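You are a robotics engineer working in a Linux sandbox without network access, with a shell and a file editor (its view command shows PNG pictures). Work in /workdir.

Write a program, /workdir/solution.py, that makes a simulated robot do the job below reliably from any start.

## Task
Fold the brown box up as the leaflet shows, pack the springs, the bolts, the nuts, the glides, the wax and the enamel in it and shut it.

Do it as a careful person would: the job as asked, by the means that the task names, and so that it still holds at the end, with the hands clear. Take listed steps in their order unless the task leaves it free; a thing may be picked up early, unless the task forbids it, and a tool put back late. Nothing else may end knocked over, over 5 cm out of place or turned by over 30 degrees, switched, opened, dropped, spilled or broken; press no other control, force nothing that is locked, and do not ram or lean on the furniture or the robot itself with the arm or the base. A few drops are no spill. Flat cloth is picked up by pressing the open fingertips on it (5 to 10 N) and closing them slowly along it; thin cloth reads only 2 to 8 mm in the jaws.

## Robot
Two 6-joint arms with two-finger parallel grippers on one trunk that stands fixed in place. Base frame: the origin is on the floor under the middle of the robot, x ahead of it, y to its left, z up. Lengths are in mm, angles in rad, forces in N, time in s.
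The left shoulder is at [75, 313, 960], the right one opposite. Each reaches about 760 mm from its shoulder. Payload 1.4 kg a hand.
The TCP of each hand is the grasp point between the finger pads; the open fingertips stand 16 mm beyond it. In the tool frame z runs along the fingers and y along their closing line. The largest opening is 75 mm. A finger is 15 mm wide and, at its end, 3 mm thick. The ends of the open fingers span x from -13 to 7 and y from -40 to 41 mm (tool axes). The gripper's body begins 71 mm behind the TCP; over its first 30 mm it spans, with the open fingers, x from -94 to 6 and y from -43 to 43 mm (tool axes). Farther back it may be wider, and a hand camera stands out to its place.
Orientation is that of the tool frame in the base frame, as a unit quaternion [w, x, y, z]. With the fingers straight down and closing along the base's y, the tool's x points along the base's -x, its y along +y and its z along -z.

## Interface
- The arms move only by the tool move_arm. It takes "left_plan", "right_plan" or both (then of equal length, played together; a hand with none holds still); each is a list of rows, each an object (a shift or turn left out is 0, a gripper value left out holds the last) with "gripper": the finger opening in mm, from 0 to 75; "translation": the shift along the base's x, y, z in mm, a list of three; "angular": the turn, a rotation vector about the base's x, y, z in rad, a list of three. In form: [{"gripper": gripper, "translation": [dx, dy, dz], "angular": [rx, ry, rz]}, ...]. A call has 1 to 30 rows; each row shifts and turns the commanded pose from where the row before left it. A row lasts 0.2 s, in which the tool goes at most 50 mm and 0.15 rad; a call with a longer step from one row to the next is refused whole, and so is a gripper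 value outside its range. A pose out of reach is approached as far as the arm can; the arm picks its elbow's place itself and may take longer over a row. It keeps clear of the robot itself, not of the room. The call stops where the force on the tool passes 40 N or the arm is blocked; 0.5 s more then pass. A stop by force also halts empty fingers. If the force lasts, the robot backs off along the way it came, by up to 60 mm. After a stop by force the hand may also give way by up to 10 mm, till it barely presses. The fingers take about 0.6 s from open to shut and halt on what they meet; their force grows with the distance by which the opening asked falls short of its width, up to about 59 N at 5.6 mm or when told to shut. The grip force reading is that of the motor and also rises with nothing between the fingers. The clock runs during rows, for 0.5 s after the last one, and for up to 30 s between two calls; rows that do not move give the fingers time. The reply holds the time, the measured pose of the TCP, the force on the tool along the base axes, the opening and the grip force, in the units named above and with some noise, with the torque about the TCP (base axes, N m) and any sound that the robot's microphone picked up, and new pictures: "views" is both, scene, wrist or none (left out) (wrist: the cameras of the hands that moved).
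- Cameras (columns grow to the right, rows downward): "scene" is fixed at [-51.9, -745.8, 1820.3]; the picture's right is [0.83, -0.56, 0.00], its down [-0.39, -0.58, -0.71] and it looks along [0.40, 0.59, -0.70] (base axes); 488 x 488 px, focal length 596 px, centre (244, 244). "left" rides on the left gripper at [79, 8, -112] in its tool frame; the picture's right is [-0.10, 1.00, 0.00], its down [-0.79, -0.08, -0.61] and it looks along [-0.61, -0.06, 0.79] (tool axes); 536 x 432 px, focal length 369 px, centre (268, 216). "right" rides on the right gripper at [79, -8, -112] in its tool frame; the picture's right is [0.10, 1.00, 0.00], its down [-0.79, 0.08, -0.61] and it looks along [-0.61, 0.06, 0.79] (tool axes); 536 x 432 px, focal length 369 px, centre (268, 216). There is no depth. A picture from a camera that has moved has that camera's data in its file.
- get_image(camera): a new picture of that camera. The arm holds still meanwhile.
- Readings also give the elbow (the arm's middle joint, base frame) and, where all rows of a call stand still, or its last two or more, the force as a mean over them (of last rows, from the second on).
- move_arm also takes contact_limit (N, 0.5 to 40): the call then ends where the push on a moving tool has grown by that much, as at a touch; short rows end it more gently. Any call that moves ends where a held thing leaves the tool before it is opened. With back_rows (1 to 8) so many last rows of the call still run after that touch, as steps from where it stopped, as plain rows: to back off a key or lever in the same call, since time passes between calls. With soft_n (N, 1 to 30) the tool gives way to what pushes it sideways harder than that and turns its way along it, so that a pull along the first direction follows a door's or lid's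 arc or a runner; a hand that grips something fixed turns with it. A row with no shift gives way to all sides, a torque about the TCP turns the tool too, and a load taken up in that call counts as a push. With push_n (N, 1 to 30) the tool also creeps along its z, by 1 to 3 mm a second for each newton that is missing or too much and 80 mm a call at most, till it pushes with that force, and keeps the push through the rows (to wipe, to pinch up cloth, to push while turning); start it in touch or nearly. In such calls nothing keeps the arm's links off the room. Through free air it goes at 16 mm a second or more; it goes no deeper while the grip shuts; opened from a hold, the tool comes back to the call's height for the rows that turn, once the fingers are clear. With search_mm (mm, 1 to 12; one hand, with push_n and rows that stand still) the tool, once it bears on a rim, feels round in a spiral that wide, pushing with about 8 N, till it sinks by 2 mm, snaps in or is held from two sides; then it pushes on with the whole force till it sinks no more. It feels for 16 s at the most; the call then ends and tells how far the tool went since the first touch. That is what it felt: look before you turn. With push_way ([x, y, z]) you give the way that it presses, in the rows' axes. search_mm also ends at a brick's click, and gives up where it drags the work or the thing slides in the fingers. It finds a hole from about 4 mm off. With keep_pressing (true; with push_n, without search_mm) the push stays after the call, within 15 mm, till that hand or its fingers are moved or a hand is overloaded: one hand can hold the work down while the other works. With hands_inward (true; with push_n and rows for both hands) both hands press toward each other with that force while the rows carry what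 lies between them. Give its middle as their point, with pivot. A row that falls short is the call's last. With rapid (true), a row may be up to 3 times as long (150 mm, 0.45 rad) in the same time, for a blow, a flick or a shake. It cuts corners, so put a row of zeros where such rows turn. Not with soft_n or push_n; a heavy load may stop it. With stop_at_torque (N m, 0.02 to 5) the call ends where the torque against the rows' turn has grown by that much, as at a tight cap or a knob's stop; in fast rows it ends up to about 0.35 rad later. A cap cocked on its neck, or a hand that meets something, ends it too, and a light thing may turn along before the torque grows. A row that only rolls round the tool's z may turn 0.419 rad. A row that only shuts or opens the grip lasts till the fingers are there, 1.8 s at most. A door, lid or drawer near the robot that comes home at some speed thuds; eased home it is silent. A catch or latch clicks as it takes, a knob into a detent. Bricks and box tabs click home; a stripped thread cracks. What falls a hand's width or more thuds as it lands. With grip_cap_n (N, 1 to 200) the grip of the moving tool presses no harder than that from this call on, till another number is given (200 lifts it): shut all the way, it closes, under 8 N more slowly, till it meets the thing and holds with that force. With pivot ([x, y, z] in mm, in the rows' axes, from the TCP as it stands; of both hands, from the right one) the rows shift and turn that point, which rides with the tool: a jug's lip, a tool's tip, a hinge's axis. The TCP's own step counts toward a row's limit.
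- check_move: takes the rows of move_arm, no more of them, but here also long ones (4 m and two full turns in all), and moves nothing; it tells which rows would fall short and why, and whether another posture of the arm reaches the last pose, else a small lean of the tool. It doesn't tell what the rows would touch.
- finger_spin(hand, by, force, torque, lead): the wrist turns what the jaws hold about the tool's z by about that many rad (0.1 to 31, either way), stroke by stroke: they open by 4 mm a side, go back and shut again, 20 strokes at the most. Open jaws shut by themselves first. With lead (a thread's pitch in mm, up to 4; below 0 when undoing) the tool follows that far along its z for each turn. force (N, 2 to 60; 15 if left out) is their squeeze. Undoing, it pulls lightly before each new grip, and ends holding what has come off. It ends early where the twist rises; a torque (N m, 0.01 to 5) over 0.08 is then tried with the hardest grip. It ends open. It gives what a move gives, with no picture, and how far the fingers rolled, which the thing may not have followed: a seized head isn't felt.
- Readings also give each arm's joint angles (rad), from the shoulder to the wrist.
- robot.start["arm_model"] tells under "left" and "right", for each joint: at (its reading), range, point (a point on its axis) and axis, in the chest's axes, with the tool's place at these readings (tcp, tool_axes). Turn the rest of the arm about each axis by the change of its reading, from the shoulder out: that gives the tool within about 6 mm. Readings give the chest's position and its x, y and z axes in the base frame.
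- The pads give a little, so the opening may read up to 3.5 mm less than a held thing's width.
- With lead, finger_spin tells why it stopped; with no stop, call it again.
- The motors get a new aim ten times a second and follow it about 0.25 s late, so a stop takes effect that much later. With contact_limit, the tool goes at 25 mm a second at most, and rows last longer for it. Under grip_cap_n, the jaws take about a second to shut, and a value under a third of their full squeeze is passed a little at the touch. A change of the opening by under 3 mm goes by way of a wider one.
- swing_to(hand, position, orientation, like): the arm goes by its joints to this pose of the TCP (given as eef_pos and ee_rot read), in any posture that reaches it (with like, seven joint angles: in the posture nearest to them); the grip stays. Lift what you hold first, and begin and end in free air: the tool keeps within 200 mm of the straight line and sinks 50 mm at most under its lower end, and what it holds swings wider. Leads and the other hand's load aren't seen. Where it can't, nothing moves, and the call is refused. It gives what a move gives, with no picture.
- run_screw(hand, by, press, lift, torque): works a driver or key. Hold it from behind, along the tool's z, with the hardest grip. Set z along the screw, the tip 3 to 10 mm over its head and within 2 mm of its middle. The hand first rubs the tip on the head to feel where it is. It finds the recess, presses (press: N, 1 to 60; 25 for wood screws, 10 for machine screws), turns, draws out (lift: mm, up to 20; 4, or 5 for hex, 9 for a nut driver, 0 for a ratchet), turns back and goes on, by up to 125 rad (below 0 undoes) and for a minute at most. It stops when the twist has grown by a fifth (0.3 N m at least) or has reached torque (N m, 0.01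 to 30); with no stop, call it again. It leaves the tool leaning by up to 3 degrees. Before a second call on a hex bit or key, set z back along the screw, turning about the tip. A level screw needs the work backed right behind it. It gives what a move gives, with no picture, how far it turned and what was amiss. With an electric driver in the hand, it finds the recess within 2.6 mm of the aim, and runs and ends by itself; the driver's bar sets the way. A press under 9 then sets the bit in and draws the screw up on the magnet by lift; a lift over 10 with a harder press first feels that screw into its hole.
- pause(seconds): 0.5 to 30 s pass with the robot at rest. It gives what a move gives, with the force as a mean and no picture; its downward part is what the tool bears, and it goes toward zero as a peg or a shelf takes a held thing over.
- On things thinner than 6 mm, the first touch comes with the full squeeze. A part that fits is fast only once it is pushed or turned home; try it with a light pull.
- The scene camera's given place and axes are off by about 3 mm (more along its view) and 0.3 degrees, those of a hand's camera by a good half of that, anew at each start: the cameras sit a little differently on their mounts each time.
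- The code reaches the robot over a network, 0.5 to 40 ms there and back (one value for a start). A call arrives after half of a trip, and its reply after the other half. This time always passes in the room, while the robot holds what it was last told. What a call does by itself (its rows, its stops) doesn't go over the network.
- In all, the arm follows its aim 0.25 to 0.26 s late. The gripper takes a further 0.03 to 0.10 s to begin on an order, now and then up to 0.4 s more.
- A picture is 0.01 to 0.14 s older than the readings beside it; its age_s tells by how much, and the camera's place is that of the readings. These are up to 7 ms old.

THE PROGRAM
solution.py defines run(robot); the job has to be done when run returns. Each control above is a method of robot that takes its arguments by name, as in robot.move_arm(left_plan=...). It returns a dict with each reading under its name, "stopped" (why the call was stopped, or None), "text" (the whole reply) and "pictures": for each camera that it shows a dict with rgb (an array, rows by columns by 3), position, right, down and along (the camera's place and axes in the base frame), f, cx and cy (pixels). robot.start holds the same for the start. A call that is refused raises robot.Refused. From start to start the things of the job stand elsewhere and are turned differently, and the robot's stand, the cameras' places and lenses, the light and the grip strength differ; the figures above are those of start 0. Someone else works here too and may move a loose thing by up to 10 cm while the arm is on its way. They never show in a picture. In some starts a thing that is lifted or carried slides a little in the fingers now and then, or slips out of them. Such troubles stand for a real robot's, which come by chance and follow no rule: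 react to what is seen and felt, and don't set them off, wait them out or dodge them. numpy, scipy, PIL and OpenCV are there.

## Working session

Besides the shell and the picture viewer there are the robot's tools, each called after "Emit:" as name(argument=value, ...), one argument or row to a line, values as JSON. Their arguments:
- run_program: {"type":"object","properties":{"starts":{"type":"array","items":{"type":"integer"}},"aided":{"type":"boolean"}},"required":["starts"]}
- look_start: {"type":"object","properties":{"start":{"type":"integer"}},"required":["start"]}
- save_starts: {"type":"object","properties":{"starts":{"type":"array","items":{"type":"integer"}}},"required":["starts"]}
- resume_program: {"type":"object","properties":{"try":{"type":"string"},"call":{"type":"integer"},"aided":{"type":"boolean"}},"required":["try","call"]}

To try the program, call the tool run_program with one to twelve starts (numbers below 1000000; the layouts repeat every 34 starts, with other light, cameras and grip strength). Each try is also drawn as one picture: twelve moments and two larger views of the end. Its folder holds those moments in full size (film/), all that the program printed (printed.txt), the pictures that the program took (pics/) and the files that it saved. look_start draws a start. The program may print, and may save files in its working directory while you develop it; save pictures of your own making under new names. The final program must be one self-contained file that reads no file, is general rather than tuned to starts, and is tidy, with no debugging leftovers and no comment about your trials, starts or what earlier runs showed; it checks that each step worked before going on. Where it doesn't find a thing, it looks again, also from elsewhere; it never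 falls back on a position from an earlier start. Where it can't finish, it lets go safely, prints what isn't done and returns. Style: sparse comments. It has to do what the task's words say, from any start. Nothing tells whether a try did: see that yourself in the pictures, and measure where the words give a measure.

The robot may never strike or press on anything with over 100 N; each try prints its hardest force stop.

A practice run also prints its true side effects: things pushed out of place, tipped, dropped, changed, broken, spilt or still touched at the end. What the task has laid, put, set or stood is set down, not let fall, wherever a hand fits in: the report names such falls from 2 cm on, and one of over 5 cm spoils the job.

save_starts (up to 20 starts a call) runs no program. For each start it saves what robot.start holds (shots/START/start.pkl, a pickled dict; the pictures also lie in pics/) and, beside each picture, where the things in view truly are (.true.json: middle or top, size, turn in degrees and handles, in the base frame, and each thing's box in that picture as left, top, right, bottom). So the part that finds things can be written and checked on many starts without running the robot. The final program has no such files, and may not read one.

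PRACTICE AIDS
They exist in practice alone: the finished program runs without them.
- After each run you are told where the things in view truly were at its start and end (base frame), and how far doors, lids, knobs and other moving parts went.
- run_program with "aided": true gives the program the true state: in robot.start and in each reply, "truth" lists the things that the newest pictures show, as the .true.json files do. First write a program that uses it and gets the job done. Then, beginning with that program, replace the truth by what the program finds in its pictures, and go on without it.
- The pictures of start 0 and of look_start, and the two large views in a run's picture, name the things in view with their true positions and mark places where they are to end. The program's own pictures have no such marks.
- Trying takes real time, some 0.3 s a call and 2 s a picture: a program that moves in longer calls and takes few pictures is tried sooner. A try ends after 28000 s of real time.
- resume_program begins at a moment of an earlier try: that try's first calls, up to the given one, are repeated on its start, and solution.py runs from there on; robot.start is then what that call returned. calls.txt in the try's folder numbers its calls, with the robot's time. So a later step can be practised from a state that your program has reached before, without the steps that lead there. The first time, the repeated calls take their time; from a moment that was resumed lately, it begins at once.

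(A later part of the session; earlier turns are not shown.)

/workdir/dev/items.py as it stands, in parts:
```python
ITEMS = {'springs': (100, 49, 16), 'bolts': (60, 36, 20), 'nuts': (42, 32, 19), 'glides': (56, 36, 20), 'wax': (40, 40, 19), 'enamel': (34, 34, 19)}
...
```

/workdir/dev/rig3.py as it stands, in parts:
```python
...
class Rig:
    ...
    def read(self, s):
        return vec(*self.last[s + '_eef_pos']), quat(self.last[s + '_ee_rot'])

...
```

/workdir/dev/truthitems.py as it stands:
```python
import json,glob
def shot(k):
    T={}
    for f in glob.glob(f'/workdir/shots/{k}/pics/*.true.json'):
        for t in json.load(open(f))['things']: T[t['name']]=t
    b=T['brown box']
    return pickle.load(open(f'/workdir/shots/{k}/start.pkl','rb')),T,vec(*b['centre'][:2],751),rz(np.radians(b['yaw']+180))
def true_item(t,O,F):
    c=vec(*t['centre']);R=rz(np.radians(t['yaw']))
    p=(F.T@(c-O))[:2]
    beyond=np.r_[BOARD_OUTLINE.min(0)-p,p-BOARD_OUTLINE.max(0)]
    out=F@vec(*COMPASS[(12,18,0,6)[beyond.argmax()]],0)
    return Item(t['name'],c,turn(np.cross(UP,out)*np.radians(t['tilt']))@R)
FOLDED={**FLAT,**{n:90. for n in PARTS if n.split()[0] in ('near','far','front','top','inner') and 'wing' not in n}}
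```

```bash
cd /workdir/dev; cat > t28.py <<'E'
exec(open('mock.py').read());exec(open('truthitems.py').read())
for k in (0,7,14):
    S,T,O,F=shot(k)
    print(k,O,[(n,t.get('centre'),t.get('size'),t.get('yaw'),t.get('tilt')) for n,t in T.items() if n not in ITEMS and not n.startswith('brown box ')])
E
python3 t28.py
```

```text
0 [489. 143. 751.] [('brown box', [489.0, 143.0, 752.0], [203.0, 193.0, 3.0], -180.0, 0)]
7 [360.  38. 751.] [('brown box', [360.0, 38.0, 752.0], [203.0, 193.0, 3.0], -180.0, 0), ('packing board', [360.0, -44.0, 745.0], [860.0, 340.0, 11.0], -90.0, 0)]
14 [449. 136. 751.] [('brown box', [449.0, 136.0, 752.0], [203.0, 193.0, 3.0], 180.0, 0)]
```

Emit:
run_program(
  starts=[0,2,3,5,7,9,12,13,14,16,17,18],
  aided=true,
)

```text
start 0: the program ran to its end; ended at 456 s after 186 calls; force stops 0; side effects: none; picture: runs/053_start0/film.png
truly, at the start (base frame, mm): brown box middle [489.0, 143.0, 752.0], turned -180.0 degrees; springs middle [640.0, 504.0, 757.0], turned -135.0 degrees; brown box inside top [489.0, 142.0, 754.0], turned -180.0 degrees; bolts middle [509.0, 406.0, 761.0], turned -152.0 degrees; nuts middle [353.0, 497.0, 759.0], turned -113.0 degrees; glides middle [635.0, -345.0, 761.0], turned -88.0 degrees; wax middle [580.0, -361.0, 760.0], turned 8.0 degrees; enamel middle [682.0, -265.0, 757.0], turned -92.0 degrees; brown box right front ear middle [361.0, 265.0, 752.0], turned to -0.0 degrees (shut 90.0, open 0.0); brown box inner wall middle [488.0, 326.0, 752.0], turned to 0.0 degrees (shut 90.0, open 0.0); brown box lid flap middle [491.0, -211.0, 752.0], turned to 0.0 degrees (shut 90.0, open 0.0); brown box wall top middle [488.0, 297.0, 752.0], turned to 0.0 degrees (shut 90.0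, open 0.0); brown box right lid wing middle [373.0, -102.0, 752.0], turned to 0.0 degrees (shut 90.0, open 0.0); brown box front wall middle [489.0, 267.0, 752.0], turned to -0.0 degrees (shut 90.0, open 0.0); brown box right side middle [361.0, 143.0, 752.0], turned to 0.0 degrees (shut 90.0, open 0.0)
truly, at the end (base frame, mm): brown box middle [489.0, 143.0, 752.0], turned -180.0 degrees; springs middle [522.0, 165.0, 762.0], turned -122.0 degrees; brown box inside top [489.0, 142.0, 754.0], turned -180.0 degrees; bolts middle [429.0, 184.0, 764.0], turned -179.0 degrees; nuts middle [461.0, 92.0, 763.0], turned -104.0 degrees; glides middle [502.0, 133.0, 780.0], turned -42.0 degrees; wax middle [462.0, 90.0, 782.0], turned -8.0 degrees; enamel middle [421.0, 94.0, 771.0], turned -98.0 degrees; brown box right front ear middle [361.0, 265.0, 752.0], turned to 0.0 degrees (shut 90.0, open 0.0); brown box inner wall middle [488.0, 326.0, 752.0], turned to -0.0 degrees (shut 90.0, open 0.0); brown box wall top middle [488.0, 297.0, 752.0], turned to -0.0 degrees (shut 90.0, open 0.0); brown box front wall middle [489.0, 267.0, 752.0], turned to 0.0 degrees (shut 90.0, open 0.0); brown box lid flap middle [491.0, -211.0, 752.0], turned to 0.0 degrees (shut 90.0, open 0.0); brown box right side middle [361.0, 143.0, 752.0], turned to 0.0 degrees (shut 90.0, open 0.0); brown box left front ear middle [617.0, 267.0, 752.0], turned to 0.0 degrees (shut 90.0, open 0.0)
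truly, parts that move: brown box right front ear turns from 90 (shut) to 0 (open) degrees: -0 at the start, -0 to -0 on the way, 0 at the end; brown box inner wall turns from 90 (shut) to 0 (open) degrees: 0 at the start, 0 to 0 on the way, -0 at the end; brown box lid flap turns from 90 (shut) to 0 (open) degrees: 0 at the start, 0 to 0 on the way, 0 at the end; brown box wall top turns from 90 (shut) to 0 (open) degrees: 0 at the start, 0 to 0 on the way, -0 at the end; brown box right lid wing turns from 90 (shut) to 0 (open) degrees: 0 at the start, 0 to 0 on the way, 0 at the end; brown box front wall turns from 90 (shut) to 0 (open) degrees: -0 at the start, -0 to -0 on the way, 0 at the end; brown box right side turns from 90 (shut) to 0 (open) degrees: 0 at the start, 0 to 0 on the way, 0 at the end; brown box left front ear turns from 90 (shut) to 0 (open) degrees: -0 at the start, -0 to -0 on the way, 0 at the end

start 2: the program ran to its end; ended at 512 s after 211 calls; force stops 0; side effects: none; picture: runs/053_start2/film.png
truly, at the start (base frame, mm): brown box middle [460.0, 152.0, 752.0], turned -180.0 degrees; springs middle [426.0, 497.0, 759.0], turned 17.0 degrees; brown box inside top [460.0, 150.0, 754.0], turned -180.0 degrees; bolts middle [605.0, 515.0, 758.0], turned -128.0 degrees; nuts middle [294.0, 379.0, 760.0], turned 12.0 degrees; glides middle [295.0, -319.0, 761.0], turned -150.0 degrees; wax middle [558.0, -403.0, 749.0], turned -175.0 degrees; enamel middle [394.0, -347.0, 760.0], turned 178.0 degrees; brown box lid flap middle [460.0, -203.0, 752.0], turned to 0.0 degrees (shut 90.0, open 0.0); brown box right front ear middle [332.0, 274.0, 752.0], turned to -0.0 degrees (shut 90.0, open 0.0); brown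 box inner wall middle [460.0, 334.0, 752.0], turned to 0.0 degrees (shut 90.0, open 0.0); brown box right lid wing middle [342.0, -93.0, 752.0], turned to 0.0 degrees (shut 90.0, open 0.0); brown box wall top middle [460.0, 305.0, 752.0], turned to -0.0 degrees (shut 90.0, open 0.0); brown box front wall middle [460.0, 275.0, 752.0], turned to -0.0 degrees (shut 90.0, open 0.0); brown box lid middle [460.0, -89.0, 752.0], turned to 0.0 degrees (shut 90.0, open 0.0); brown box right side middle [332.0, 152.0, 752.0], turned to 0.0 degrees (shut 90.0, open 0.0)
truly, at the end (base frame, mm): brown box middle [460.0, 152.0, 752.0], turned -180.0 degrees; springs middle [505.0, 168.0, 762.0], turned -105.0 degrees; brown box inside top [460.0, 150.0, 754.0], turned -180.0 degrees; bolts middle [406.0, 193.0, 764.0], turned -180.0 degrees; nuts middle [460.0, 183.0, 763.0], turned 75.0 degrees; glides middle [415.0, 131.0, 764.0], turned -135.0 degrees; wax middle [458.0, 97.0, 763.0], turned -155.0 degrees; enamel middle [415.0, 130.0, 783.0], turned 159.0 degrees; brown box right front ear middle [332.0, 274.0, 752.0], turned to 0.0 degrees (shut 90.0, open 0.0); brown box inner wall middle [460.0, 334.0, 752.0], turned to -0.0 degrees (shut 90.0, open 0.0); brown box wall top middle [460.0, 305.0, 752.0], turned to -0.0 degrees (shut 90.0, open 0.0); brown box front wall middle [460.0, 275.0, 752.0], turned to 0.0 degrees (shut 90.0, open 0.0); brown box right side middle [332.0, 152.0, 752.0], turned to 0.0 degrees (shut 90.0, open 0.0); brown box lid flap middle [460.0, -203.0, 752.0], turned to -0.0 degrees (shut 90.0, open 0.0); brown box left front ear middle [588.0, 275.0, 752.0], turned to 0.0 degrees (shut 90.0, open 0.0)
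truly, parts that move: brown box lid flap turns from 90 (shut) to 0 (open) degrees: 0 at the start, 0 to 0 on the way, -0 at the end; brown box right front ear turns from 90 (shut) to 0 (open) degrees: -0 at the start, -0 to -0 on the way, 0 at the end; brown box inner wall turns from 90 (shut) to 0 (open) degrees: 0 at the start, 0 to 0 on the way, -0 at the end; brown box right lid wing turns from 90 (shut) to 0 (open) degrees: 0 at the start, 0 to 0 on the way, 0 at the end; brown box wall top turns from 90 (shut) to 0 (open) degrees: -0 at the start, -0 to -0 on the way, -0 at the end; brown box front wall turns from 90 (shut) to 0 (open) degrees: -0 at the start, -0 to -0 on the way, 0 at the end; brown box lid turns from 90 (shut) to 0 (open) degrees: 0 at the start, 0 to 0 on the way, -0 at the end; brown box right side turns from 90 (shut) to 0 (open) degrees: 0 at the start, 0 to 0 on the way, 0 at the end

start 3: the program ran to its end; ended at 501 s after 210 calls; force stops 0; side effects: none; picture: runs/053_start3/film.png
truly, at the start (base frame, mm): brown box middle [501.0, 48.0, 752.0], turned 179.0 degrees; springs middle [638.0, 366.0, 759.0], turned -161.0 degrees; brown box inside top [501.0, 47.0, 754.0], turned 179.0 degrees; bolts middle [393.0, 432.0, 755.0], turned 101.0 degrees; nuts middle [313.0, 43.0, 755.0], turned 102.0 degrees; glides middle [352.0, -410.0, 761.0], turned -78.0 degrees; wax middle [434.0, -475.0, 756.0], turned -141.0 degrees; enamel middle [518.0, -392.0, 760.0], turned 175.0 degrees; brown box right lid wing middle [377.0, -194.0, 752.0], turned to 0.0 degrees (shut 90.0, open 0.0); brown box lid middle [495.0, -193.0, 752.0], turned to 0.0 degrees (shut 90.0, open 0.0); brown box lid flap middle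 [492.0, -306.0, 752.0], turned to 0.0 degrees (shut 90.0, open 0.0); brown box right back ear middle [370.0, -71.0, 752.0], turned to 0.0 degrees (shut 90.0, open 0.0); brown box back wall middle [498.0, -75.0, 752.0], turned to -0.0 degrees (shut 90.0, open 0.0); packing board middle [499.0, -33.0, 745.0], turned -91.0 degrees; brown box left lid wing middle [613.0, -199.0, 752.0], turned to 0.0 degrees (shut 90.0, open 0.0); brown box right side middle [373.0, 51.0, 752.0], turned to 0.0 degrees (shut 90.0, open 0.0)
truly, at the end (base frame, mm): brown box middle [501.0, 48.0, 752.0], turned 179.0 degrees; springs middle [531.0, 47.0, 762.0], turned 179.0 degrees; brown box inside top [501.0, 47.0, 754.0], turned 179.0 degrees; bolts middle [446.0, 87.0, 764.0], turned -1.0 degrees; nuts middle [518.0, 96.0, 763.0], turned -17.0 degrees; glides middle [445.0, 29.0, 764.0], turned 14.0 degrees; wax middle [490.0, -11.0, 763.0], turned -17.0 degrees; enamel middle [435.0, 26.0, 783.0], turned 82.0 degrees; brown box lid flap middle [492.0, -306.0, 752.0], turned to 0.0 degrees (shut 90.0, open 0.0); brown box right lid wing middle [377.0, -193.0, 752.0], turned to 0.0 degrees (shut 90.0, open 0.0); brown box right front ear middle [376.0, 174.0, 753.0], turned to 0.0 degrees (shut 90.0, open 0.0); brown box inner wall middle [505.0, 231.0, 752.0], turned to -0.0 degrees (shut 90.0, open 0.0); brown box wall top middle [505.0, 202.0, 752.0], turned to -0.0 degrees (shut 90.0, open 0.0); brown box lid middle [495.0, -193.0, 752.0], turned to -0.0 degrees (shut 90.0, open 0.0); brown box front wall middle [504.0, 172.0, 752.0], turned to 0.0 degrees (shut 90.0, open 0.0)
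truly, parts that move: brown box right lid wing turns from 90 (shut) to 0 (open) degrees: 0 at the start, 0 to 0 on the way, 0 at the end; brown box lid turns from 90 (shut) to 0 (open) degrees: 0 at the start, 0 to 0 on the way, -0 at the end; brown box lid flap turns from 90 (shut) to 0 (open) degrees: 0 at the start, 0 to 0 on the way, 0 at the end; brown box right back ear turns from 90 (shut) to 0 (open) degrees: 0 at the start, 0 to 0 on the way, 0 at the end; brown box back wall turns from 90 (shut) to 0 (open) degrees: -0 at the start, -0 to -0 on the way, 0 at the end; brown box left lid wing turns from 90 (shut) to 0 (open) degrees: 0 at the start, 0 to 0 on the way, 0 at the end; brown box right side turns from 90 (shut) to 0 (open) degrees: 0 at the start, 0 to 0 on the way, 0 at the end; brown box right front ear turns from 90 (shut) to 0 (open) degrees: -0 at the start, -0 to -0 on the way, 0 at the end

start 5: the program ran to its end; ended at 447 s after 182 calls; force stops 0; side effects: none; picture: runs/053_start5/film.png
truly, at the start (base frame, mm): brown box middle [448.0, 120.0, 752.0], turned 179.0 degrees; springs middle [564.0, 471.0, 758.0], turned 59.0 degrees; brown box inside top [448.0, 118.0, 754.0], turned 179.0 degrees; bolts middle [439.0, 493.0, 756.0], turned -153.0 degrees; nuts middle [305.0, 469.0, 760.0], turned 158.0 degrees; glides middle [621.0, -261.0, 758.0], turned 49.0 degrees; wax middle [437.0, -403.0, 756.0], turned 175.0 degrees; enamel middle [293.0, -344.0, 760.0], turned 86.0 degrees; brown box right front ear middle [322.0, 245.0, 752.0], turned to -0.0 degrees (shut 90.0, open 0.0); brown box right side middle [319.0, 122.0, 752.0], turned to 0.0 degrees (shut 90.0, open 0.0); brown box front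 wall middle [450.0, 243.0, 752.0], turned to -0.0 degrees (shut 90.0, open 0.0); brown box wall top middle [450.0, 273.0, 752.0], turned to 0.0 degrees (shut 90.0, open 0.0); brown box inner wall middle [451.0, 302.0, 752.0], turned to 0.0 degrees (shut 90.0, open 0.0); brown box right back ear middle [317.0, 0.0, 752.0], turned to 0.0 degrees (shut 90.0, open 0.0); packing board middle [446.0, 38.0, 745.0], turned -91.0 degrees; brown box lid flap middle [441.0, -235.0, 752.0], turned to 0.0 degrees (shut 90.0, open 0.0)
truly, at the end (base frame, mm): brown box middle [448.0, 120.0, 752.0], turned 179.0 degrees; springs middle [493.0, 136.0, 762.0], turned 73.0 degrees; brown box inside top [448.0, 118.0, 754.0], turned 179.0 degrees; bolts middle [393.0, 162.0, 764.0], turned 179.0 degrees; nuts middle [447.0, 148.0, 763.0], turned 74.0 degrees; glides middle [408.0, 108.0, 764.0], turned 105.0 degrees; wax middle [457.0, 63.0, 763.0], turned -51.0 degrees; enamel middle [407.0, 93.0, 783.0], turned 87.0 degrees; brown box inner wall middle [451.0, 302.0, 752.0], turned to -0.0 degrees (shut 90.0, open 0.0); brown box right front ear middle [322.0, 245.0, 752.0], turned to 0.0 degrees (shut 90.0, open 0.0); brown box wall top middle [450.0, 273.0, 752.0], turned to -0.0 degrees (shut 90.0, open 0.0); brown box front wall middle [450.0, 243.0, 752.0], turned to 0.0 degrees (shut 90.0, open 0.0); brown box lid flap middle [441.0, -235.0, 752.0], turned to 0.0 degrees (shut 90.0, open 0.0); brown box right side middle [319.0, 122.0, 752.0], turned to 0.0 degrees (shut 90.0, open 0.0); brown box right lid wing middle [325.0, -123.0, 752.0], turned to 0.0 degrees (shut 90.0, open 0.0); brown box left front ear middle [578.0, 240.0, 752.0], turned to 0.0 degrees (shut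 90.0, open 0.0)
truly, parts that move: brown box right front ear turns from 90 (shut) to 0 (open) degrees: -0 at the start, -0 to -0 on the way, 0 at the end; brown box right side turns from 90 (shut) to 0 (open) degrees: 0 at the start, 0 to 0 on the way, 0 at the end; brown box front wall turns from 90 (shut) to 0 (open) degrees: -0 at the start, -0 to -0 on the way, 0 at the end; brown box wall top turns from 90 (shut) to 0 (open) degrees: 0 at the start, 0 to 0 on the way, -0 at the end; brown box inner wall turns from 90 (shut) to 0 (open) degrees: 0 at the start, 0 to 0 on the way, -0 at the end; brown box right back ear turns from 90 (shut) to 0 (open) degrees: 0 at the start, 0 to 0 on the way, 0 at the end; brown box lid flap turns from 90 (shut) to 0 (open) degrees: 0 at the start, 0 to 0 on the way, 0 at the end; brown box right lid wing turns from 90 (shut) to 0 (open) degrees: 0 at the start, 0 to 0 on the way, 0 at the end

start 7: the program ran to its end; ended at 547 s after 255 calls; force stops 0; side effects: none; picture: runs/053_start7/film.png
truly, at the start (base frame, mm): brown box middle [360.0, 38.0, 752.0], turned -180.0 degrees; springs middle [524.0, 380.0, 759.0], turned -98.0 degrees; brown box inside top [360.0, 36.0, 754.0], turned -180.0 degrees; bolts middle [369.0, 407.0, 756.0], turned 153.0 degrees; nuts middle [183.0, 248.0, 759.0], turned -155.0 degrees; glides middle [287.0, -369.0, 761.0], turned -173.0 degrees; wax middle [242.0, -497.0, 749.0], turned -29.0 degrees; enamel middle [356.0, -434.0, 760.0], turned -13.0 degrees; brown box back wall middle [360.0, -86.0, 752.0], turned to -0.0 degrees (shut 90.0, open 0.0); brown box lid middle [361.0, -204.0, 752.0], turned to 0.0 degrees (shut 90.0, open 0.0); brown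 box right back ear middle [232.0, -86.0, 752.0], turned to 0.0 degrees (shut 90.0, open 0.0); brown box right lid wing middle [243.0, -208.0, 752.0], turned to 0.0 degrees (shut 90.0, open 0.0); packing board middle [360.0, -44.0, 745.0], turned -90.0 degrees; brown box lid flap middle [362.0, -317.0, 752.0], turned to 0.0 degrees (shut 90.0, open 0.0); brown box left lid wing middle [479.0, -206.0, 752.0], turned to 0.0 degrees (shut 90.0, open 0.0); brown box right side middle [231.0, 37.0, 752.0], turned to 0.0 degrees (shut 90.0, open 0.0)
truly, at the end (base frame, mm): brown box middle [360.0, 36.0, 752.0], turned -179.0 degrees; springs middle [410.0, 52.0, 762.0], turned -106.0 degrees; brown box inside top [360.0, 34.0, 754.0], turned -179.0 degrees; bolts middle [305.0, 75.0, 764.0], turned -179.0 degrees; nuts middle [367.0, 89.0, 763.0], turned 76.0 degrees; glides middle [316.0, 32.0, 764.0], turned 1.0 degrees; wax middle [371.0, -19.0, 763.0], turned 119.0 degrees; enamel middle [309.0, -21.0, 763.0], turned 97.0 degrees; brown box lid flap middle [363.0, -319.0, 752.0], turned to 0.0 degrees (shut 90.0, open 0.0); brown box inner wall middle [358.0, 219.0, 753.0], turned to -0.1 degrees (shut 90.0, open 0.0); brown box right lid wing middle [244.0, -210.0, 752.0], turned to 0.0 degrees (shut 90.0, open 0.0); brown box lid middle [362.0, -205.0, 752.0], turned to -0.0 degrees (shut 90.0, open 0.0); brown box wall top middle [359.0, 189.0, 753.0], turned to -0.0 degrees (shut 90.0, open 0.0); brown box front wall middle [359.0, 159.0, 753.0], turned to 0.0 degrees (shut 90.0, open 0.0); brown box left lid wing middle [480.0, -208.0, 752.0], turned to -0.0 degrees (shut 90.0, open 0.0); brown box right front ear middle [231.0, 157.0, 752.0], turned to 0.0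 degrees (shut 90.0, open 0.0)
truly, parts that move: brown box back wall turns from 90 (shut) to 0 (open) degrees: -0 at the start, -0 to -0 on the way, 0 at the end; brown box lid turns from 90 (shut) to 0 (open) degrees: 0 at the start, 0 to 0 on the way, -0 at the end; brown box right back ear turns from 90 (shut) to 0 (open) degrees: 0 at the start, 0 to 0 on the way, 0 at the end; brown box right lid wing turns from 90 (shut) to 0 (open) degrees: 0 at the start, 0 to 0 on the way, 0 at the end; brown box lid flap turns from 90 (shut) to 0 (open) degrees: 0 at the start, 0 to 0 on the way, 0 at the end; brown box left lid wing turns from 90 (shut) to 0 (open) degrees: 0 at the start, 0 to 0 on the way, -0 at the end; brown box right side turns from 90 (shut) to 0 (open) degrees: 0 at the start, 0 to 0 on the way, 0 at the end; brown box inner wall turns from 90 (shut) to 0 (open) degrees: 0 at the start, -0.1 to 0 on the way, -0.1 at the end

start 9: the program ran to its end; ended at 489 s after 195 calls; force stops 0; side effects: none; picture: runs/053_start9/film.png
truly, at the start (base frame, mm): brown box middle [510.0, 47.0, 752.0], turned -180.0 degrees; springs middle [648.0, 335.0, 759.0], turned -41.0 degrees; brown box inside top [510.0, 46.0, 754.0], turned -180.0 degrees; bolts middle [365.0, 267.0, 761.0], turned -21.0 degrees; nuts middle [492.0, 395.0, 760.0], turned 104.0 degrees; glides middle [619.0, -457.0, 761.0], turned -139.0 degrees; wax middle [475.0, -371.0, 760.0], turned -54.0 degrees; enamel middle [329.0, -279.0, 755.0], turned 14.0 degrees; brown box right lid wing middle [394.0, -198.0, 752.0], turned to 0.0 degrees (shut 90.0, open 0.0); brown box right back ear middle [383.0, -76.0, 752.0], turned to 0.0 degrees (shut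 90.0, open 0.0); brown box lid middle [512.0, -194.0, 752.0], turned to 0.0 degrees (shut 90.0, open 0.0); brown box back wall middle [511.0, -76.0, 752.0], turned to -0.0 degrees (shut 90.0, open 0.0); brown box lid flap middle [513.0, -307.0, 752.0], turned to 0.0 degrees (shut 90.0, open 0.0); packing board middle [511.0, -34.0, 745.0], turned -90.0 degrees; brown box right side middle [382.0, 46.0, 752.0], turned to 0.0 degrees (shut 90.0, open 0.0); brown box left lid wing middle [630.0, -196.0, 752.0], turned to 0.0 degrees (shut 90.0, open 0.0)
truly, at the end (base frame, mm): brown box middle [510.0, 47.0, 752.0], turned -180.0 degrees; springs middle [549.0, 60.0, 762.0], turned 0.0 degrees; brown box inside top [510.0, 46.0, 754.0], turned -180.0 degrees; bolts middle [454.0, 89.0, 764.0], turned -90.0 degrees; nuts middle [453.0, 90.0, 783.0], turned -90.0 degrees; glides middle [470.0, 20.0, 764.0], turned -30.0 degrees; wax middle [524.0, -12.0, 763.0], turned 34.0 degrees; enamel middle [458.0, 28.0, 783.0], turned -101.0 degrees; brown box lid flap middle [513.0, -307.0, 752.0], turned to 0.0 degrees (shut 90.0, open 0.0); brown box right lid wing middle [394.0, -198.0, 752.0], turned to 0.0 degrees (shut 90.0, open 0.0); brown box inner wall middle [509.0, 230.0, 752.0], turned to -0.0 degrees (shut 90.0, open 0.0); brown box right front ear middle [381.0, 169.0, 753.0], turned to 0.0 degrees (shut 90.0, open 0.0); brown box wall top middle [509.0, 201.0, 752.0], turned to -0.0 degrees (shut 90.0, open 0.0); brown box lid middle [512.0, -194.0, 752.0], turned to -0.0 degrees (shut 90.0, open 0.0); brown box front wall middle [509.0, 171.0, 752.0], turned to 0.0 degrees (shut 90.0, open 0.0)
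truly, parts that move: brown box right lid wing turns from 90 (shut) to 0 (open) degrees: 0 at the start, 0 to 0 on the way, 0 at the end; brown box right back ear turns from 90 (shut) to 0 (open) degrees: 0 at the start, 0 to 0 on the way, 0 at the end; brown box lid turns from 90 (shut) to 0 (open) degrees: 0 at the start, 0 to 0 on the way, -0 at the end; brown box back wall turns from 90 (shut) to 0 (open) degrees: -0 at the start, -0 to -0 on the way, 0 at the end; brown box lid flap turns from 90 (shut) to 0 (open) degrees: 0 at the start, 0 to 0 on the way, 0 at the end; brown box right side turns from 90 (shut) to 0 (open) degrees: 0 at the start, 0 to 0 on the way, 0 at the end; brown box left lid wing turns from 90 (shut) to 0 (open) degrees: 0 at the start, 0 to 0 on the way, 0 at the end; brown box right front ear turns from 90 (shut) to 0 (open) degrees: -0 at the start, -0 to -0 on the way, 0 at the end

start 12: the program ran to its end; ended at 495 s after 193 calls; force stops 0; side effects: none; picture: runs/053_start12/film.png
truly, at the start (base frame, mm): brown box middle [503.0, 51.0, 752.0], turned -180.0 degrees; springs middle [451.0, 367.0, 759.0], turned 10.0 degrees; brown box inside top [503.0, 49.0, 754.0], turned -180.0 degrees; bolts middle [613.0, 410.0, 758.0], turned 166.0 degrees; nuts middle [352.0, 413.0, 757.0], turned -15.0 degrees; glides middle [401.0, -392.0, 761.0], turned 67.0 degrees; wax middle [515.0, -474.0, 756.0], turned 64.0 degrees; enamel middle [410.0, -473.0, 756.0], turned -135.0 degrees; brown box right front ear middle [374.0, 173.0, 752.0], turned to -0.0 degrees (shut 90.0, open 0.0); brown box right side middle [375.0, 50.0, 752.0], turned to 0.0 degrees (shut 90.0, open 0.0); brown box front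 wall middle [502.0, 174.0, 752.0], turned to -0.0 degrees (shut 90.0, open 0.0); brown box wall top middle [502.0, 204.0, 752.0], turned to 0.0 degrees (shut 90.0, open 0.0); brown box inner wall middle [502.0, 234.0, 752.0], turned to 0.0 degrees (shut 90.0, open 0.0); brown box right back ear middle [375.0, -72.0, 752.0], turned to 0.0 degrees (shut 90.0, open 0.0); brown box lid flap middle [505.0, -304.0, 752.0], turned to 0.0 degrees (shut 90.0, open 0.0); brown box right lid wing middle [386.0, -194.0, 752.0], turned to 0.0 degrees (shut 90.0, open 0.0)
truly, at the end (base frame, mm): brown box middle [503.0, 51.0, 752.0], turned -180.0 degrees; springs middle [494.0, 63.0, 762.0], turned -134.0 degrees; brown box inside top [503.0, 49.0, 754.0], turned -180.0 degrees; bolts middle [544.0, 30.0, 772.0], turned 153.0 degrees; nuts middle [568.0, 90.0, 763.0], turned -88.0 degrees; glides middle [459.0, -10.0, 764.0], turned -179.0 degrees; wax middle [450.0, -6.0, 783.0], turned -177.0 degrees; enamel middle [526.0, -7.0, 763.0], turned 5.0 degrees; brown box lid flap middle [505.0, -304.0, 752.0], turned to 0.0 degrees (shut 90.0, open 0.0); brown box right lid wing middle [386.0, -194.0, 753.0], turned to 0.0 degrees (shut 90.0, open 0.0); brown box right front ear middle [374.0, 173.0, 753.0], turned to -0.0 degrees (shut 90.0, open 0.0); brown box inner wall middle [502.0, 234.0, 752.0], turned to -0.0 degrees (shut 90.0, open 0.0); brown box wall top middle [502.0, 204.0, 752.0], turned to -0.0 degrees (shut 90.0, open 0.0); brown box lid middle [504.0, -190.0, 753.0], turned to -0.0 degrees (shut 90.0, open 0.0); brown box front wall middle [502.0, 174.0, 752.0], turned to -0.0 degrees (shut 90.0, open 0.0)
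truly, parts that move: brown box right front ear turns from 90 (shut) to 0 (open) degrees: -0 at the start, -0 to -0 on the way, -0 at the end; brown box right side turns from 90 (shut) to 0 (open) degrees: 0 at the start, 0 to 0 on the way, 0 at the end; brown box front wall turns from 90 (shut) to 0 (open) degrees: -0 at the start, -0 to -0 on the way, -0 at the end; brown box wall top turns from 90 (shut) to 0 (open) degrees: 0 at the start, 0 to 0 on the way, -0 at the end; brown box inner wall turns from 90 (shut) to 0 (open) degrees: 0 at the start, 0 to 0 on the way, -0 at the end; brown box right back ear turns from 90 (shut) to 0 (open) degrees: 0 at the start, 0 to 0 on the way, 0 at the end; brown box lid flap turns from 90 (shut) to 0 (open) degrees: 0 at the start, 0 to 0 on the way, 0 at the end; brown box right lid wing turns from 90 (shut) to 0 (open) degrees: 0 at the start, 0 to 0 on the way, 0 at the end

start 13: the program ran to its end; ended at 455 s after 181 calls; force stops 0; side effects: none; picture: runs/053_start13/film.png
truly, at the start (base frame, mm): brown box middle [460.0, 102.0, 752.0], turned -180.0 degrees; springs middle [530.0, 480.0, 755.0], turned 61.0 degrees; brown box inside top [460.0, 100.0, 754.0], turned -180.0 degrees; bolts middle [401.0, 467.0, 757.0], turned 119.0 degrees; nuts middle [293.0, 324.0, 760.0], turned -147.0 degrees; glides middle [490.0, -369.0, 761.0], turned 28.0 degrees; wax middle [374.0, -441.0, 749.0], turned 167.0 degrees; enamel middle [276.0, -154.0, 755.0], turned 131.0 degrees; brown box right front ear middle [332.0, 224.0, 752.0], turned to -0.0 degrees (shut 90.0, open 0.0); brown box right side middle [332.0, 102.0, 752.0], turned to 0.0 degrees (shut 90.0, open 0.0); brown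 box lid flap middle [460.0, -253.0, 752.0], turned to 0.0 degrees (shut 90.0, open 0.0); brown box front wall middle [460.0, 225.0, 752.0], turned to -0.0 degrees (shut 90.0, open 0.0); brown box right back ear middle [332.0, -21.0, 752.0], turned to 0.0 degrees (shut 90.0, open 0.0); brown box wall top middle [460.0, 255.0, 752.0], turned to -0.0 degrees (shut 90.0, open 0.0); brown box inner wall middle [460.0, 284.0, 752.0], turned to 0.0 degrees (shut 90.0, open 0.0); brown box right lid wing middle [342.0, -143.0, 752.0], turned to 0.0 degrees (shut 90.0, open 0.0)
truly, at the end (base frame, mm): brown box middle [460.0, 102.0, 752.0], turned -180.0 degrees; springs middle [506.0, 117.0, 762.0], turned -74.0 degrees; brown box inside top [460.0, 100.0, 754.0], turned -180.0 degrees; bolts middle [404.0, 147.0, 764.0], turned -1.0 degrees; nuts middle [455.0, 102.0, 763.0], turned 61.0 degrees; glides middle [403.0, 86.0, 764.0], turned 89.0 degrees; wax middle [466.0, 45.0, 763.0], turned 140.0 degrees; enamel middle [405.0, 74.0, 783.0], turned 152.0 degrees; brown box inner wall middle [460.0, 284.0, 752.0], turned to -0.0 degrees (shut 90.0, open 0.0); brown box right front ear middle [332.0, 224.0, 752.0], turned to 0.0 degrees (shut 90.0, open 0.0); brown box wall top middle [460.0, 255.0, 752.0], turned to -0.0 degrees (shut 90.0, open 0.0); brown box lid flap middle [460.0, -253.0, 752.0], turned to -0.0 degrees (shut 90.0, open 0.0); brown box front wall middle [460.0, 225.0, 752.0], turned to 0.0 degrees (shut 90.0, open 0.0); brown box right lid wing middle [342.0, -143.0, 752.0], turned to 0.0 degrees (shut 90.0, open 0.0); brown box lid middle [460.0, -139.0, 752.0], turned to -0.0 degrees (shut 90.0, open 0.0); brown box right side middle [332.0, 102.0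, 752.0], turned to 0.0 degrees (shut 90.0, open 0.0)
truly, parts that move: brown box right front ear turns from 90 (shut) to 0 (open) degrees: -0 at the start, -0 to -0 on the way, 0 at the end; brown box right side turns from 90 (shut) to 0 (open) degrees: 0 at the start, 0 to 0 on the way, 0 at the end; brown box lid flap turns from 90 (shut) to 0 (open) degrees: 0 at the start, 0 to 0 on the way, -0 at the end; brown box front wall turns from 90 (shut) to 0 (open) degrees: -0 at the start, -0 to -0 on the way, 0 at the end; brown box right back ear turns from 90 (shut) to 0 (open) degrees: 0 at the start, 0 to 0 on the way, 0 at the end; brown box wall top turns from 90 (shut) to 0 (open) degrees: -0 at the start, -0 to -0 on the way, -0 at the end; brown box inner wall turns from 90 (shut) to 0 (open) degrees: 0 at the start, 0 to 0 on the way, -0 at the end; brown box right lid wing turns from 90 (shut) to 0 (open) degrees: 0 at the start, 0 to 0 on the way, 0 at the end

start 14: the program ran to its end; ended at 545 s after 229 calls; force stops 0; side effects: none; picture: runs/053_start14/film.png
truly, at the start (base frame, mm): brown box middle [449.0, 136.0, 752.0], turned 180.0 degrees; springs middle [632.0, 454.0, 756.0], turned -84.0 degrees; brown box inside top [449.0, 135.0, 754.0], turned 180.0 degrees; bolts middle [344.0, 516.0, 755.0], turned -26.0 degrees; nuts middle [432.0, 396.0, 760.0], turned 150.0 degrees; glides middle [475.0, -449.0, 750.0], turned -178.0 degrees; wax middle [383.0, -284.0, 760.0], turned 105.0 degrees; enamel middle [564.0, -443.0, 749.0], turned 119.0 degrees; brown box right front ear middle [322.0, 259.0, 752.0], turned to -0.0 degrees (shut 90.0, open 0.0); brown box inner wall middle [450.0, 319.0, 752.0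], turned to 0.0 degrees (shut 90.0, open 0.0); brown box wall top middle [450.0, 290.0, 752.0], turned to 0.0 degrees (shut 90.0, open 0.0); brown box lid flap middle [448.0, -218.0, 752.0], turned to 0.0 degrees (shut 90.0, open 0.0); brown box front wall middle [450.0, 260.0, 752.0], turned to -0.0 degrees (shut 90.0, open 0.0); brown box right lid wing middle [331.0, -108.0, 752.0], turned to 0.0 degrees (shut 90.0, open 0.0); brown box right side middle [321.0, 137.0, 752.0], turned to 0.0 degrees (shut 90.0, open 0.0); brown box lid middle [449.0, -105.0, 752.0], turned to 0.0 degrees (shut 90.0, open 0.0)
truly, at the end (base frame, mm): brown box middle [449.0, 136.0, 752.0], turned 180.0 degrees; springs middle [484.0, 149.0, 762.0], turned -122.0 degrees; brown box inside top [449.0, 135.0, 754.0], turned 180.0 degrees; bolts middle [398.0, 181.0, 764.0], turned 0.0 degrees; nuts middle [418.0, 98.0, 763.0], turned -31.0 degrees; glides middle [461.0, 129.0, 780.0], turned -121.0 degrees; wax middle [411.0, 93.0, 782.0], turned -133.0 degrees; enamel middle [509.0, 85.0, 763.0], turned 82.0 degrees; brown box inner wall middle [450.0, 319.0, 752.0], turned to -0.0 degrees (shut 90.0, open 0.0); brown box right front ear middle [322.0, 259.0, 752.0], turned to 0.0 degrees (shut 90.0, open 0.0); brown box wall top middle [450.0, 290.0, 752.0], turned to -0.0 degrees (shut 90.0, open 0.0); brown box front wall middle [450.0, 260.0, 752.0], turned to 0.0 degrees (shut 90.0, open 0.0); brown box lid flap middle [448.0, -218.0, 752.0], turned to 0.0 degrees (shut 90.0, open 0.0); brown box right side middle [321.0, 137.0, 752.0], turned to 0.0 degrees (shut 90.0, open 0.0); brown box left front ear middle [578.0, 258.0, 752.0], turned to 0.0 degrees (shut 90.0, open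 0.0); brown box right lid wing middle [331.0, -108.0, 752.0], turned to 0.0 degrees (shut 90.0, open 0.0)
truly, parts that move: brown box right front ear turns from 90 (shut) to 0 (open) degrees: -0 at the start, -0 to -0 on the way, 0 at the end; brown box inner wall turns from 90 (shut) to 0 (open) degrees: 0 at the start, 0 to 0 on the way, -0 at the end; brown box wall top turns from 90 (shut) to 0 (open) degrees: 0 at the start, 0 to 0 on the way, -0 at the end; brown box lid flap turns from 90 (shut) to 0 (open) degrees: 0 at the start, 0 to 0 on the way, 0 at the end; brown box front wall turns from 90 (shut) to 0 (open) degrees: -0 at the start, -0 to -0 on the way, 0 at the end; brown box right lid wing turns from 90 (shut) to 0 (open) degrees: 0 at the start, 0 to 0 on the way, 0 at the end; brown box right side turns from 90 (shut) to 0 (open) degrees: 0 at the start, 0 to 0 on the way, 0 at the end; brown box lid turns from 90 (shut) to 0 (open) degrees: 0 at the start, 0 to 0 on the way, -0 at the end

start 16: the program ran to its end; ended at 527 s after 206 calls; force stops 0; side effects: none; picture: runs/053_start16/film.png
truly, at the start (base frame, mm): brown box middle [410.0, 52.0, 752.0], turned -180.0 degrees; springs middle [384.0, 416.0, 755.0], turned 6.0 degrees; brown box inside top [410.0, 50.0, 754.0], turned -180.0 degrees; bolts middle [283.0, 342.0, 761.0], turned -69.0 degrees; nuts middle [542.0, 397.0, 760.0], turned -100.0 degrees; glides middle [514.0, -391.0, 761.0], turned 158.0 degrees; wax middle [258.0, -485.0, 749.0], turned -131.0 degrees; enamel middle [232.0, -373.0, 757.0], turned -51.0 degrees; brown box right lid wing middle [292.0, -193.0, 752.0], turned to 0.0 degrees (shut 90.0, open 0.0); brown box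 right back ear middle [282.0, -71.0, 752.0], turned to 0.0 degrees (shut 90.0, open 0.0); brown box lid middle [410.0, -190.0, 752.0], turned to 0.0 degrees (shut 90.0, open 0.0); brown box back wall middle [410.0, -72.0, 752.0], turned to -0.0 degrees (shut 90.0, open 0.0); brown box right side middle [282.0, 52.0, 752.0], turned to 0.0 degrees (shut 90.0, open 0.0); packing board middle [410.0, -30.0, 745.0], turned -90.0 degrees; brown box right front ear middle [282.0, 174.0, 752.0], turned to -0.0 degrees (shut 90.0, open 0.0); brown box lid flap middle [410.0, -303.0, 752.0], turned to 0.0 degrees (shut 90.0, open 0.0)
truly, at the end (base frame, mm): brown box middle [410.0, 52.0, 752.0], turned -180.0 degrees; springs middle [454.0, 73.0, 762.0], turned -106.0 degrees; brown box inside top [410.0, 50.0, 754.0], turned -180.0 degrees; bolts middle [357.0, 93.0, 764.0], turned -180.0 degrees; nuts middle [395.0, 23.0, 763.0], turned 46.0 degrees; glides middle [348.0, 32.0, 764.0], turned 75.0 degrees; wax middle [425.0, -7.0, 763.0], turned -85.0 degrees; enamel middle [347.0, 39.0, 783.0], turned -62.0 degrees; brown box lid flap middle [410.0, -303.0, 752.0], turned to 0.0 degrees (shut 90.0, open 0.0); brown box inner wall middle [410.0, 234.0, 752.0], turned to -0.0 degrees (shut 90.0, open 0.0); brown box right lid wing middle [292.0, -193.0, 752.0], turned to 0.0 degrees (shut 90.0, open 0.0); brown box wall top middle [410.0, 205.0, 752.0], turned to -0.0 degrees (shut 90.0, open 0.0); brown box lid middle [410.0, -190.0, 752.0], turned to -0.0 degrees (shut 90.0, open 0.0); brown box right front ear middle [282.0, 174.0, 752.0], turned to 0.0 degrees (shut 90.0, open 0.0); brown box front wall middle [410.0, 175.0, 752.0], turned to 0.0 degrees (shut 90.0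, open 0.0); brown box left lid wing middle [528.0, -193.0, 752.0], turned to 0.0 degrees (shut 90.0, open 0.0)
truly, parts that move: brown box right lid wing turns from 90 (shut) to 0 (open) degrees: 0 at the start, 0 to 0 on the way, 0 at the end; brown box right back ear turns from 90 (shut) to 0 (open) degrees: 0 at the start, 0 to 0 on the way, 0 at the end; brown box lid turns from 90 (shut) to 0 (open) degrees: 0 at the start, 0 to 0 on the way, -0 at the end; brown box back wall turns from 90 (shut) to 0 (open) degrees: -0 at the start, -0 to -0 on the way, 0 at the end; brown box right side turns from 90 (shut) to 0 (open) degrees: 0 at the start, 0 to 0 on the way, 0 at the end; brown box right front ear turns from 90 (shut) to 0 (open) degrees: -0 at the start, -0 to -0 on the way, 0 at the end; brown box lid flap turns from 90 (shut) to 0 (open) degrees: 0 at the start, 0 to 0 on the way, 0 at the end; brown box left lid wing turns from 90 (shut) to 0 (open) degrees: 0 at the start, 0 to 0 on the way, 0 at the end

start 17: the program ran to its end; ended at 464 s after 183 calls; force stops 0; side effects: none; picture: runs/053_start17/film.png
truly, at the start (base frame, mm): brown box middle [360.0, 152.0, 752.0], turned -180.0 degrees; springs middle [542.0, 449.0, 757.0], turned 46.0 degrees; brown box inside top [360.0, 150.0, 754.0], turned -180.0 degrees; bolts middle [335.0, 532.0, 755.0], turned -101.0 degrees; nuts middle [397.0, 519.0, 756.0], turned -64.0 degrees; glides middle [202.0, -244.0, 761.0], turned -145.0 degrees; wax middle [380.0, -296.0, 760.0], turned -117.0 degrees; enamel middle [410.0, -394.0, 749.0], turned -58.0 degrees; brown box front wall middle [360.0, 275.0, 752.0], turned to -0.0 degrees (shut 90.0, open 0.0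); brown box right lid wing middle [242.0, -93.0, 752.0], turned to 0.0 degrees (shut 90.0, open 0.0); brown box wall top middle [360.0, 305.0, 752.0], turned to 0.0 degrees (shut 90.0, open 0.0); brown box inner wall middle [360.0, 334.0, 752.0], turned to 0.0 degrees (shut 90.0, open 0.0); brown box lid middle [360.0, -90.0, 752.0], turned to 0.0 degrees (shut 90.0, open 0.0); brown box right back ear middle [232.0, 29.0, 752.0], turned to 0.0 degrees (shut 90.0, open 0.0); brown box right front ear middle [232.0, 274.0, 752.0], turned to -0.0 degrees (shut 90.0, open 0.0); brown box back wall middle [360.0, 28.0, 752.0], turned to -0.0 degrees (shut 90.0, open 0.0)
truly, at the end (base frame, mm): brown box middle [360.0, 152.0, 752.0], turned -180.0 degrees; springs middle [408.0, 167.0, 762.0], turned 76.0 degrees; brown box inside top [360.0, 150.0, 754.0], turned -180.0 degrees; bolts middle [311.0, 189.0, 764.0], turned -136.0 degrees; nuts middle [368.0, 189.0, 763.0], turned -105.0 degrees; glides middle [314.0, 127.0, 764.0], turned 134.0 degrees; wax middle [362.0, 92.0, 763.0], turned 44.0 degrees; enamel middle [318.0, 120.0, 783.0], turned -75.0 degrees; brown box inner wall middle [360.0, 334.0, 752.0], turned to -0.0 degrees (shut 90.0, open 0.0); brown box wall top middle [360.0, 305.0, 752.0], turned to -0.0 degrees (shut 90.0, open 0.0); brown box front wall middle [360.0, 275.0, 752.0], turned to 0.0 degrees (shut 90.0, open 0.0); brown box right front ear middle [232.0, 274.0, 753.0], turned to 0.0 degrees (shut 90.0, open 0.0); brown box left front ear middle [488.0, 274.0, 752.0], turned to 0.0 degrees (shut 90.0, open 0.0); brown box lid flap middle [360.0, -203.0, 752.0], turned to -0.0 degrees (shut 90.0, open 0.0); brown box right side middle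 [232.0, 152.0, 752.0], turned to 0.0 degrees (shut 90.0, open 0.0); brown box left side middle [488.0, 152.0, 752.0], turned to 0.0 degrees (shut 90.0, open 0.0)
truly, parts that move: brown box front wall turns from 90 (shut) to 0 (open) degrees: -0 at the start, -0 to -0 on the way, 0 at the end; brown box right lid wing turns from 90 (shut) to 0 (open) degrees: 0 at the start, 0 to 0 on the way, 0 at the end; brown box wall top turns from 90 (shut) to 0 (open) degrees: 0 at the start, 0 to 0 on the way, -0 at the end; brown box inner wall turns from 90 (shut) to 0 (open) degrees: 0 at the start, 0 to 0 on the way, -0 at the end; brown box lid turns from 90 (shut) to 0 (open) degrees: 0 at the start, 0 to 0 on the way, -0 at the end; brown box right back ear turns from 90 (shut) to 0 (open) degrees: 0 at the start, 0 to 0 on the way, 0 at the end; brown box right front ear turns from 90 (shut) to 0 (open) degrees: -0 at the start, -0 to -0 on the way, 0 at the end; brown box back wall turns from 90 (shut) to 0 (open) degrees: -0 at the start, -0 to -0 on the way, 0 at the end

start 18: the program ran to its end; ended at 533 s after 232 calls; force stops 0; side effects: none; picture: runs/053_start18/film.png
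truly, at the start (base frame, mm): brown box middle [497.0, 150.0, 752.0], turned -178.0 degrees; springs middle [640.0, 472.0, 759.0], turned -81.0 degrees; brown box inside top [497.0, 148.0, 754.0], turned -178.0 degrees; bolts middle [437.0, 532.0, 750.0], turned -51.0 degrees; nuts middle [337.0, 477.0, 760.0], turned 125.0 degrees; glides middle [669.0, -364.0, 759.0], turned -178.0 degrees; wax middle [421.0, -295.0, 760.0], turned -10.0 degrees; enamel middle [416.0, -388.0, 749.0], turned -147.0 degrees; brown box right front ear middle [366.0, 269.0, 752.0], turned to -0.0 degrees (shut 90.0, open 0.0); brown box right side middle [369.0, 146.0, 752.0], turned to 0.0 degrees (shut 90.0, open 0.0); brown box front wall middle [494.0, 273.0, 752.0], turned to -0.0 degrees (shut 90.0, open 0.0); brown box wall top middle [493.0, 303.0, 752.0], turned to 0.0 degrees (shut 90.0, open 0.0); brown box inner wall middle [492.0, 332.0, 752.0], turned to 0.0 degrees (shut 90.0, open 0.0); brown box right back ear middle [373.0, 24.0, 752.0], turned to 0.0 degrees (shut 90.0, open 0.0); packing board middle [499.0, 68.0, 745.0], turned -88.0 degrees; brown box back wall middle [501.0, 27.0, 752.0], turned to -0.0 degrees (shut 90.0, open 0.0)
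truly, at the end (base frame, mm): brown box middle [497.0, 150.0, 752.0], turned -178.0 degrees; springs middle [527.0, 151.0, 762.0], turned -179.0 degrees; brown box inside top [497.0, 148.0, 754.0], turned -178.0 degrees; bolts middle [441.0, 194.0, 764.0], turned -178.0 degrees; nuts middle [508.0, 196.0, 763.0], turned -14.0 degrees; glides middle [444.0, 112.0, 764.0], turned -162.0 degrees; wax middle [505.0, 93.0, 763.0], turned -55.0 degrees; enamel middle [445.0, 107.0, 783.0], turned 151.0 degrees; brown box right front ear middle [366.0, 269.0, 753.0], turned to 0.0 degrees (shut 90.0, open 0.0); brown box inner wall middle [492.0, 332.0, 753.0], turned to -0.0 degrees (shut 90.0, open 0.0); brown box wall top middle [493.0, 303.0, 753.0], turned to -0.0 degrees (shut 90.0, open 0.0); brown box front wall middle [494.0, 273.0, 752.0], turned to 0.0 degrees (shut 90.0, open 0.0); brown box right side middle [369.0, 146.0, 752.0], turned to 0.0 degrees (shut 90.0, open 0.0); brown box lid flap middle [507.0, -205.0, 752.0], turned to 0.0 degrees (shut 90.0, open 0.0); brown box left front ear middle [622.0, 276.0, 752.0], turned to -0.0 degrees (shut 90.0, open 0.0)
truly, parts that move: brown box right front ear turns from 90 (shut) to 0 (open) degrees: -0 at the start, -0 to -0 on the way, 0 at the end; brown box right side turns from 90 (shut) to 0 (open) degrees: 0 at the start, 0 to 0 on the way, 0 at the end; brown box front wall turns from 90 (shut) to 0 (open) degrees: -0 at the start, -0 to -0 on the way, 0 at the end; brown box wall top turns from 90 (shut) to 0 (open) degrees: 0 at the start, 0 to 0 on the way, -0 at the end; brown box inner wall turns from 90 (shut) to 0 (open) degrees: 0 at the start, 0 to 0 on the way, -0 at the end; brown box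 right back ear turns from 90 (shut) to 0 (open) degrees: 0 at the start, 0 to 0 on the way, 0 at the end; brown box back wall turns from 90 (shut) to 0 (open) degrees: -0 at the start, -0 to -0 on the way, 0 at the end; brown box lid flap turns from 90 (shut) to 0 (open) degrees: 0 at the start, 0 to 0 on the way, 0 at the end
```

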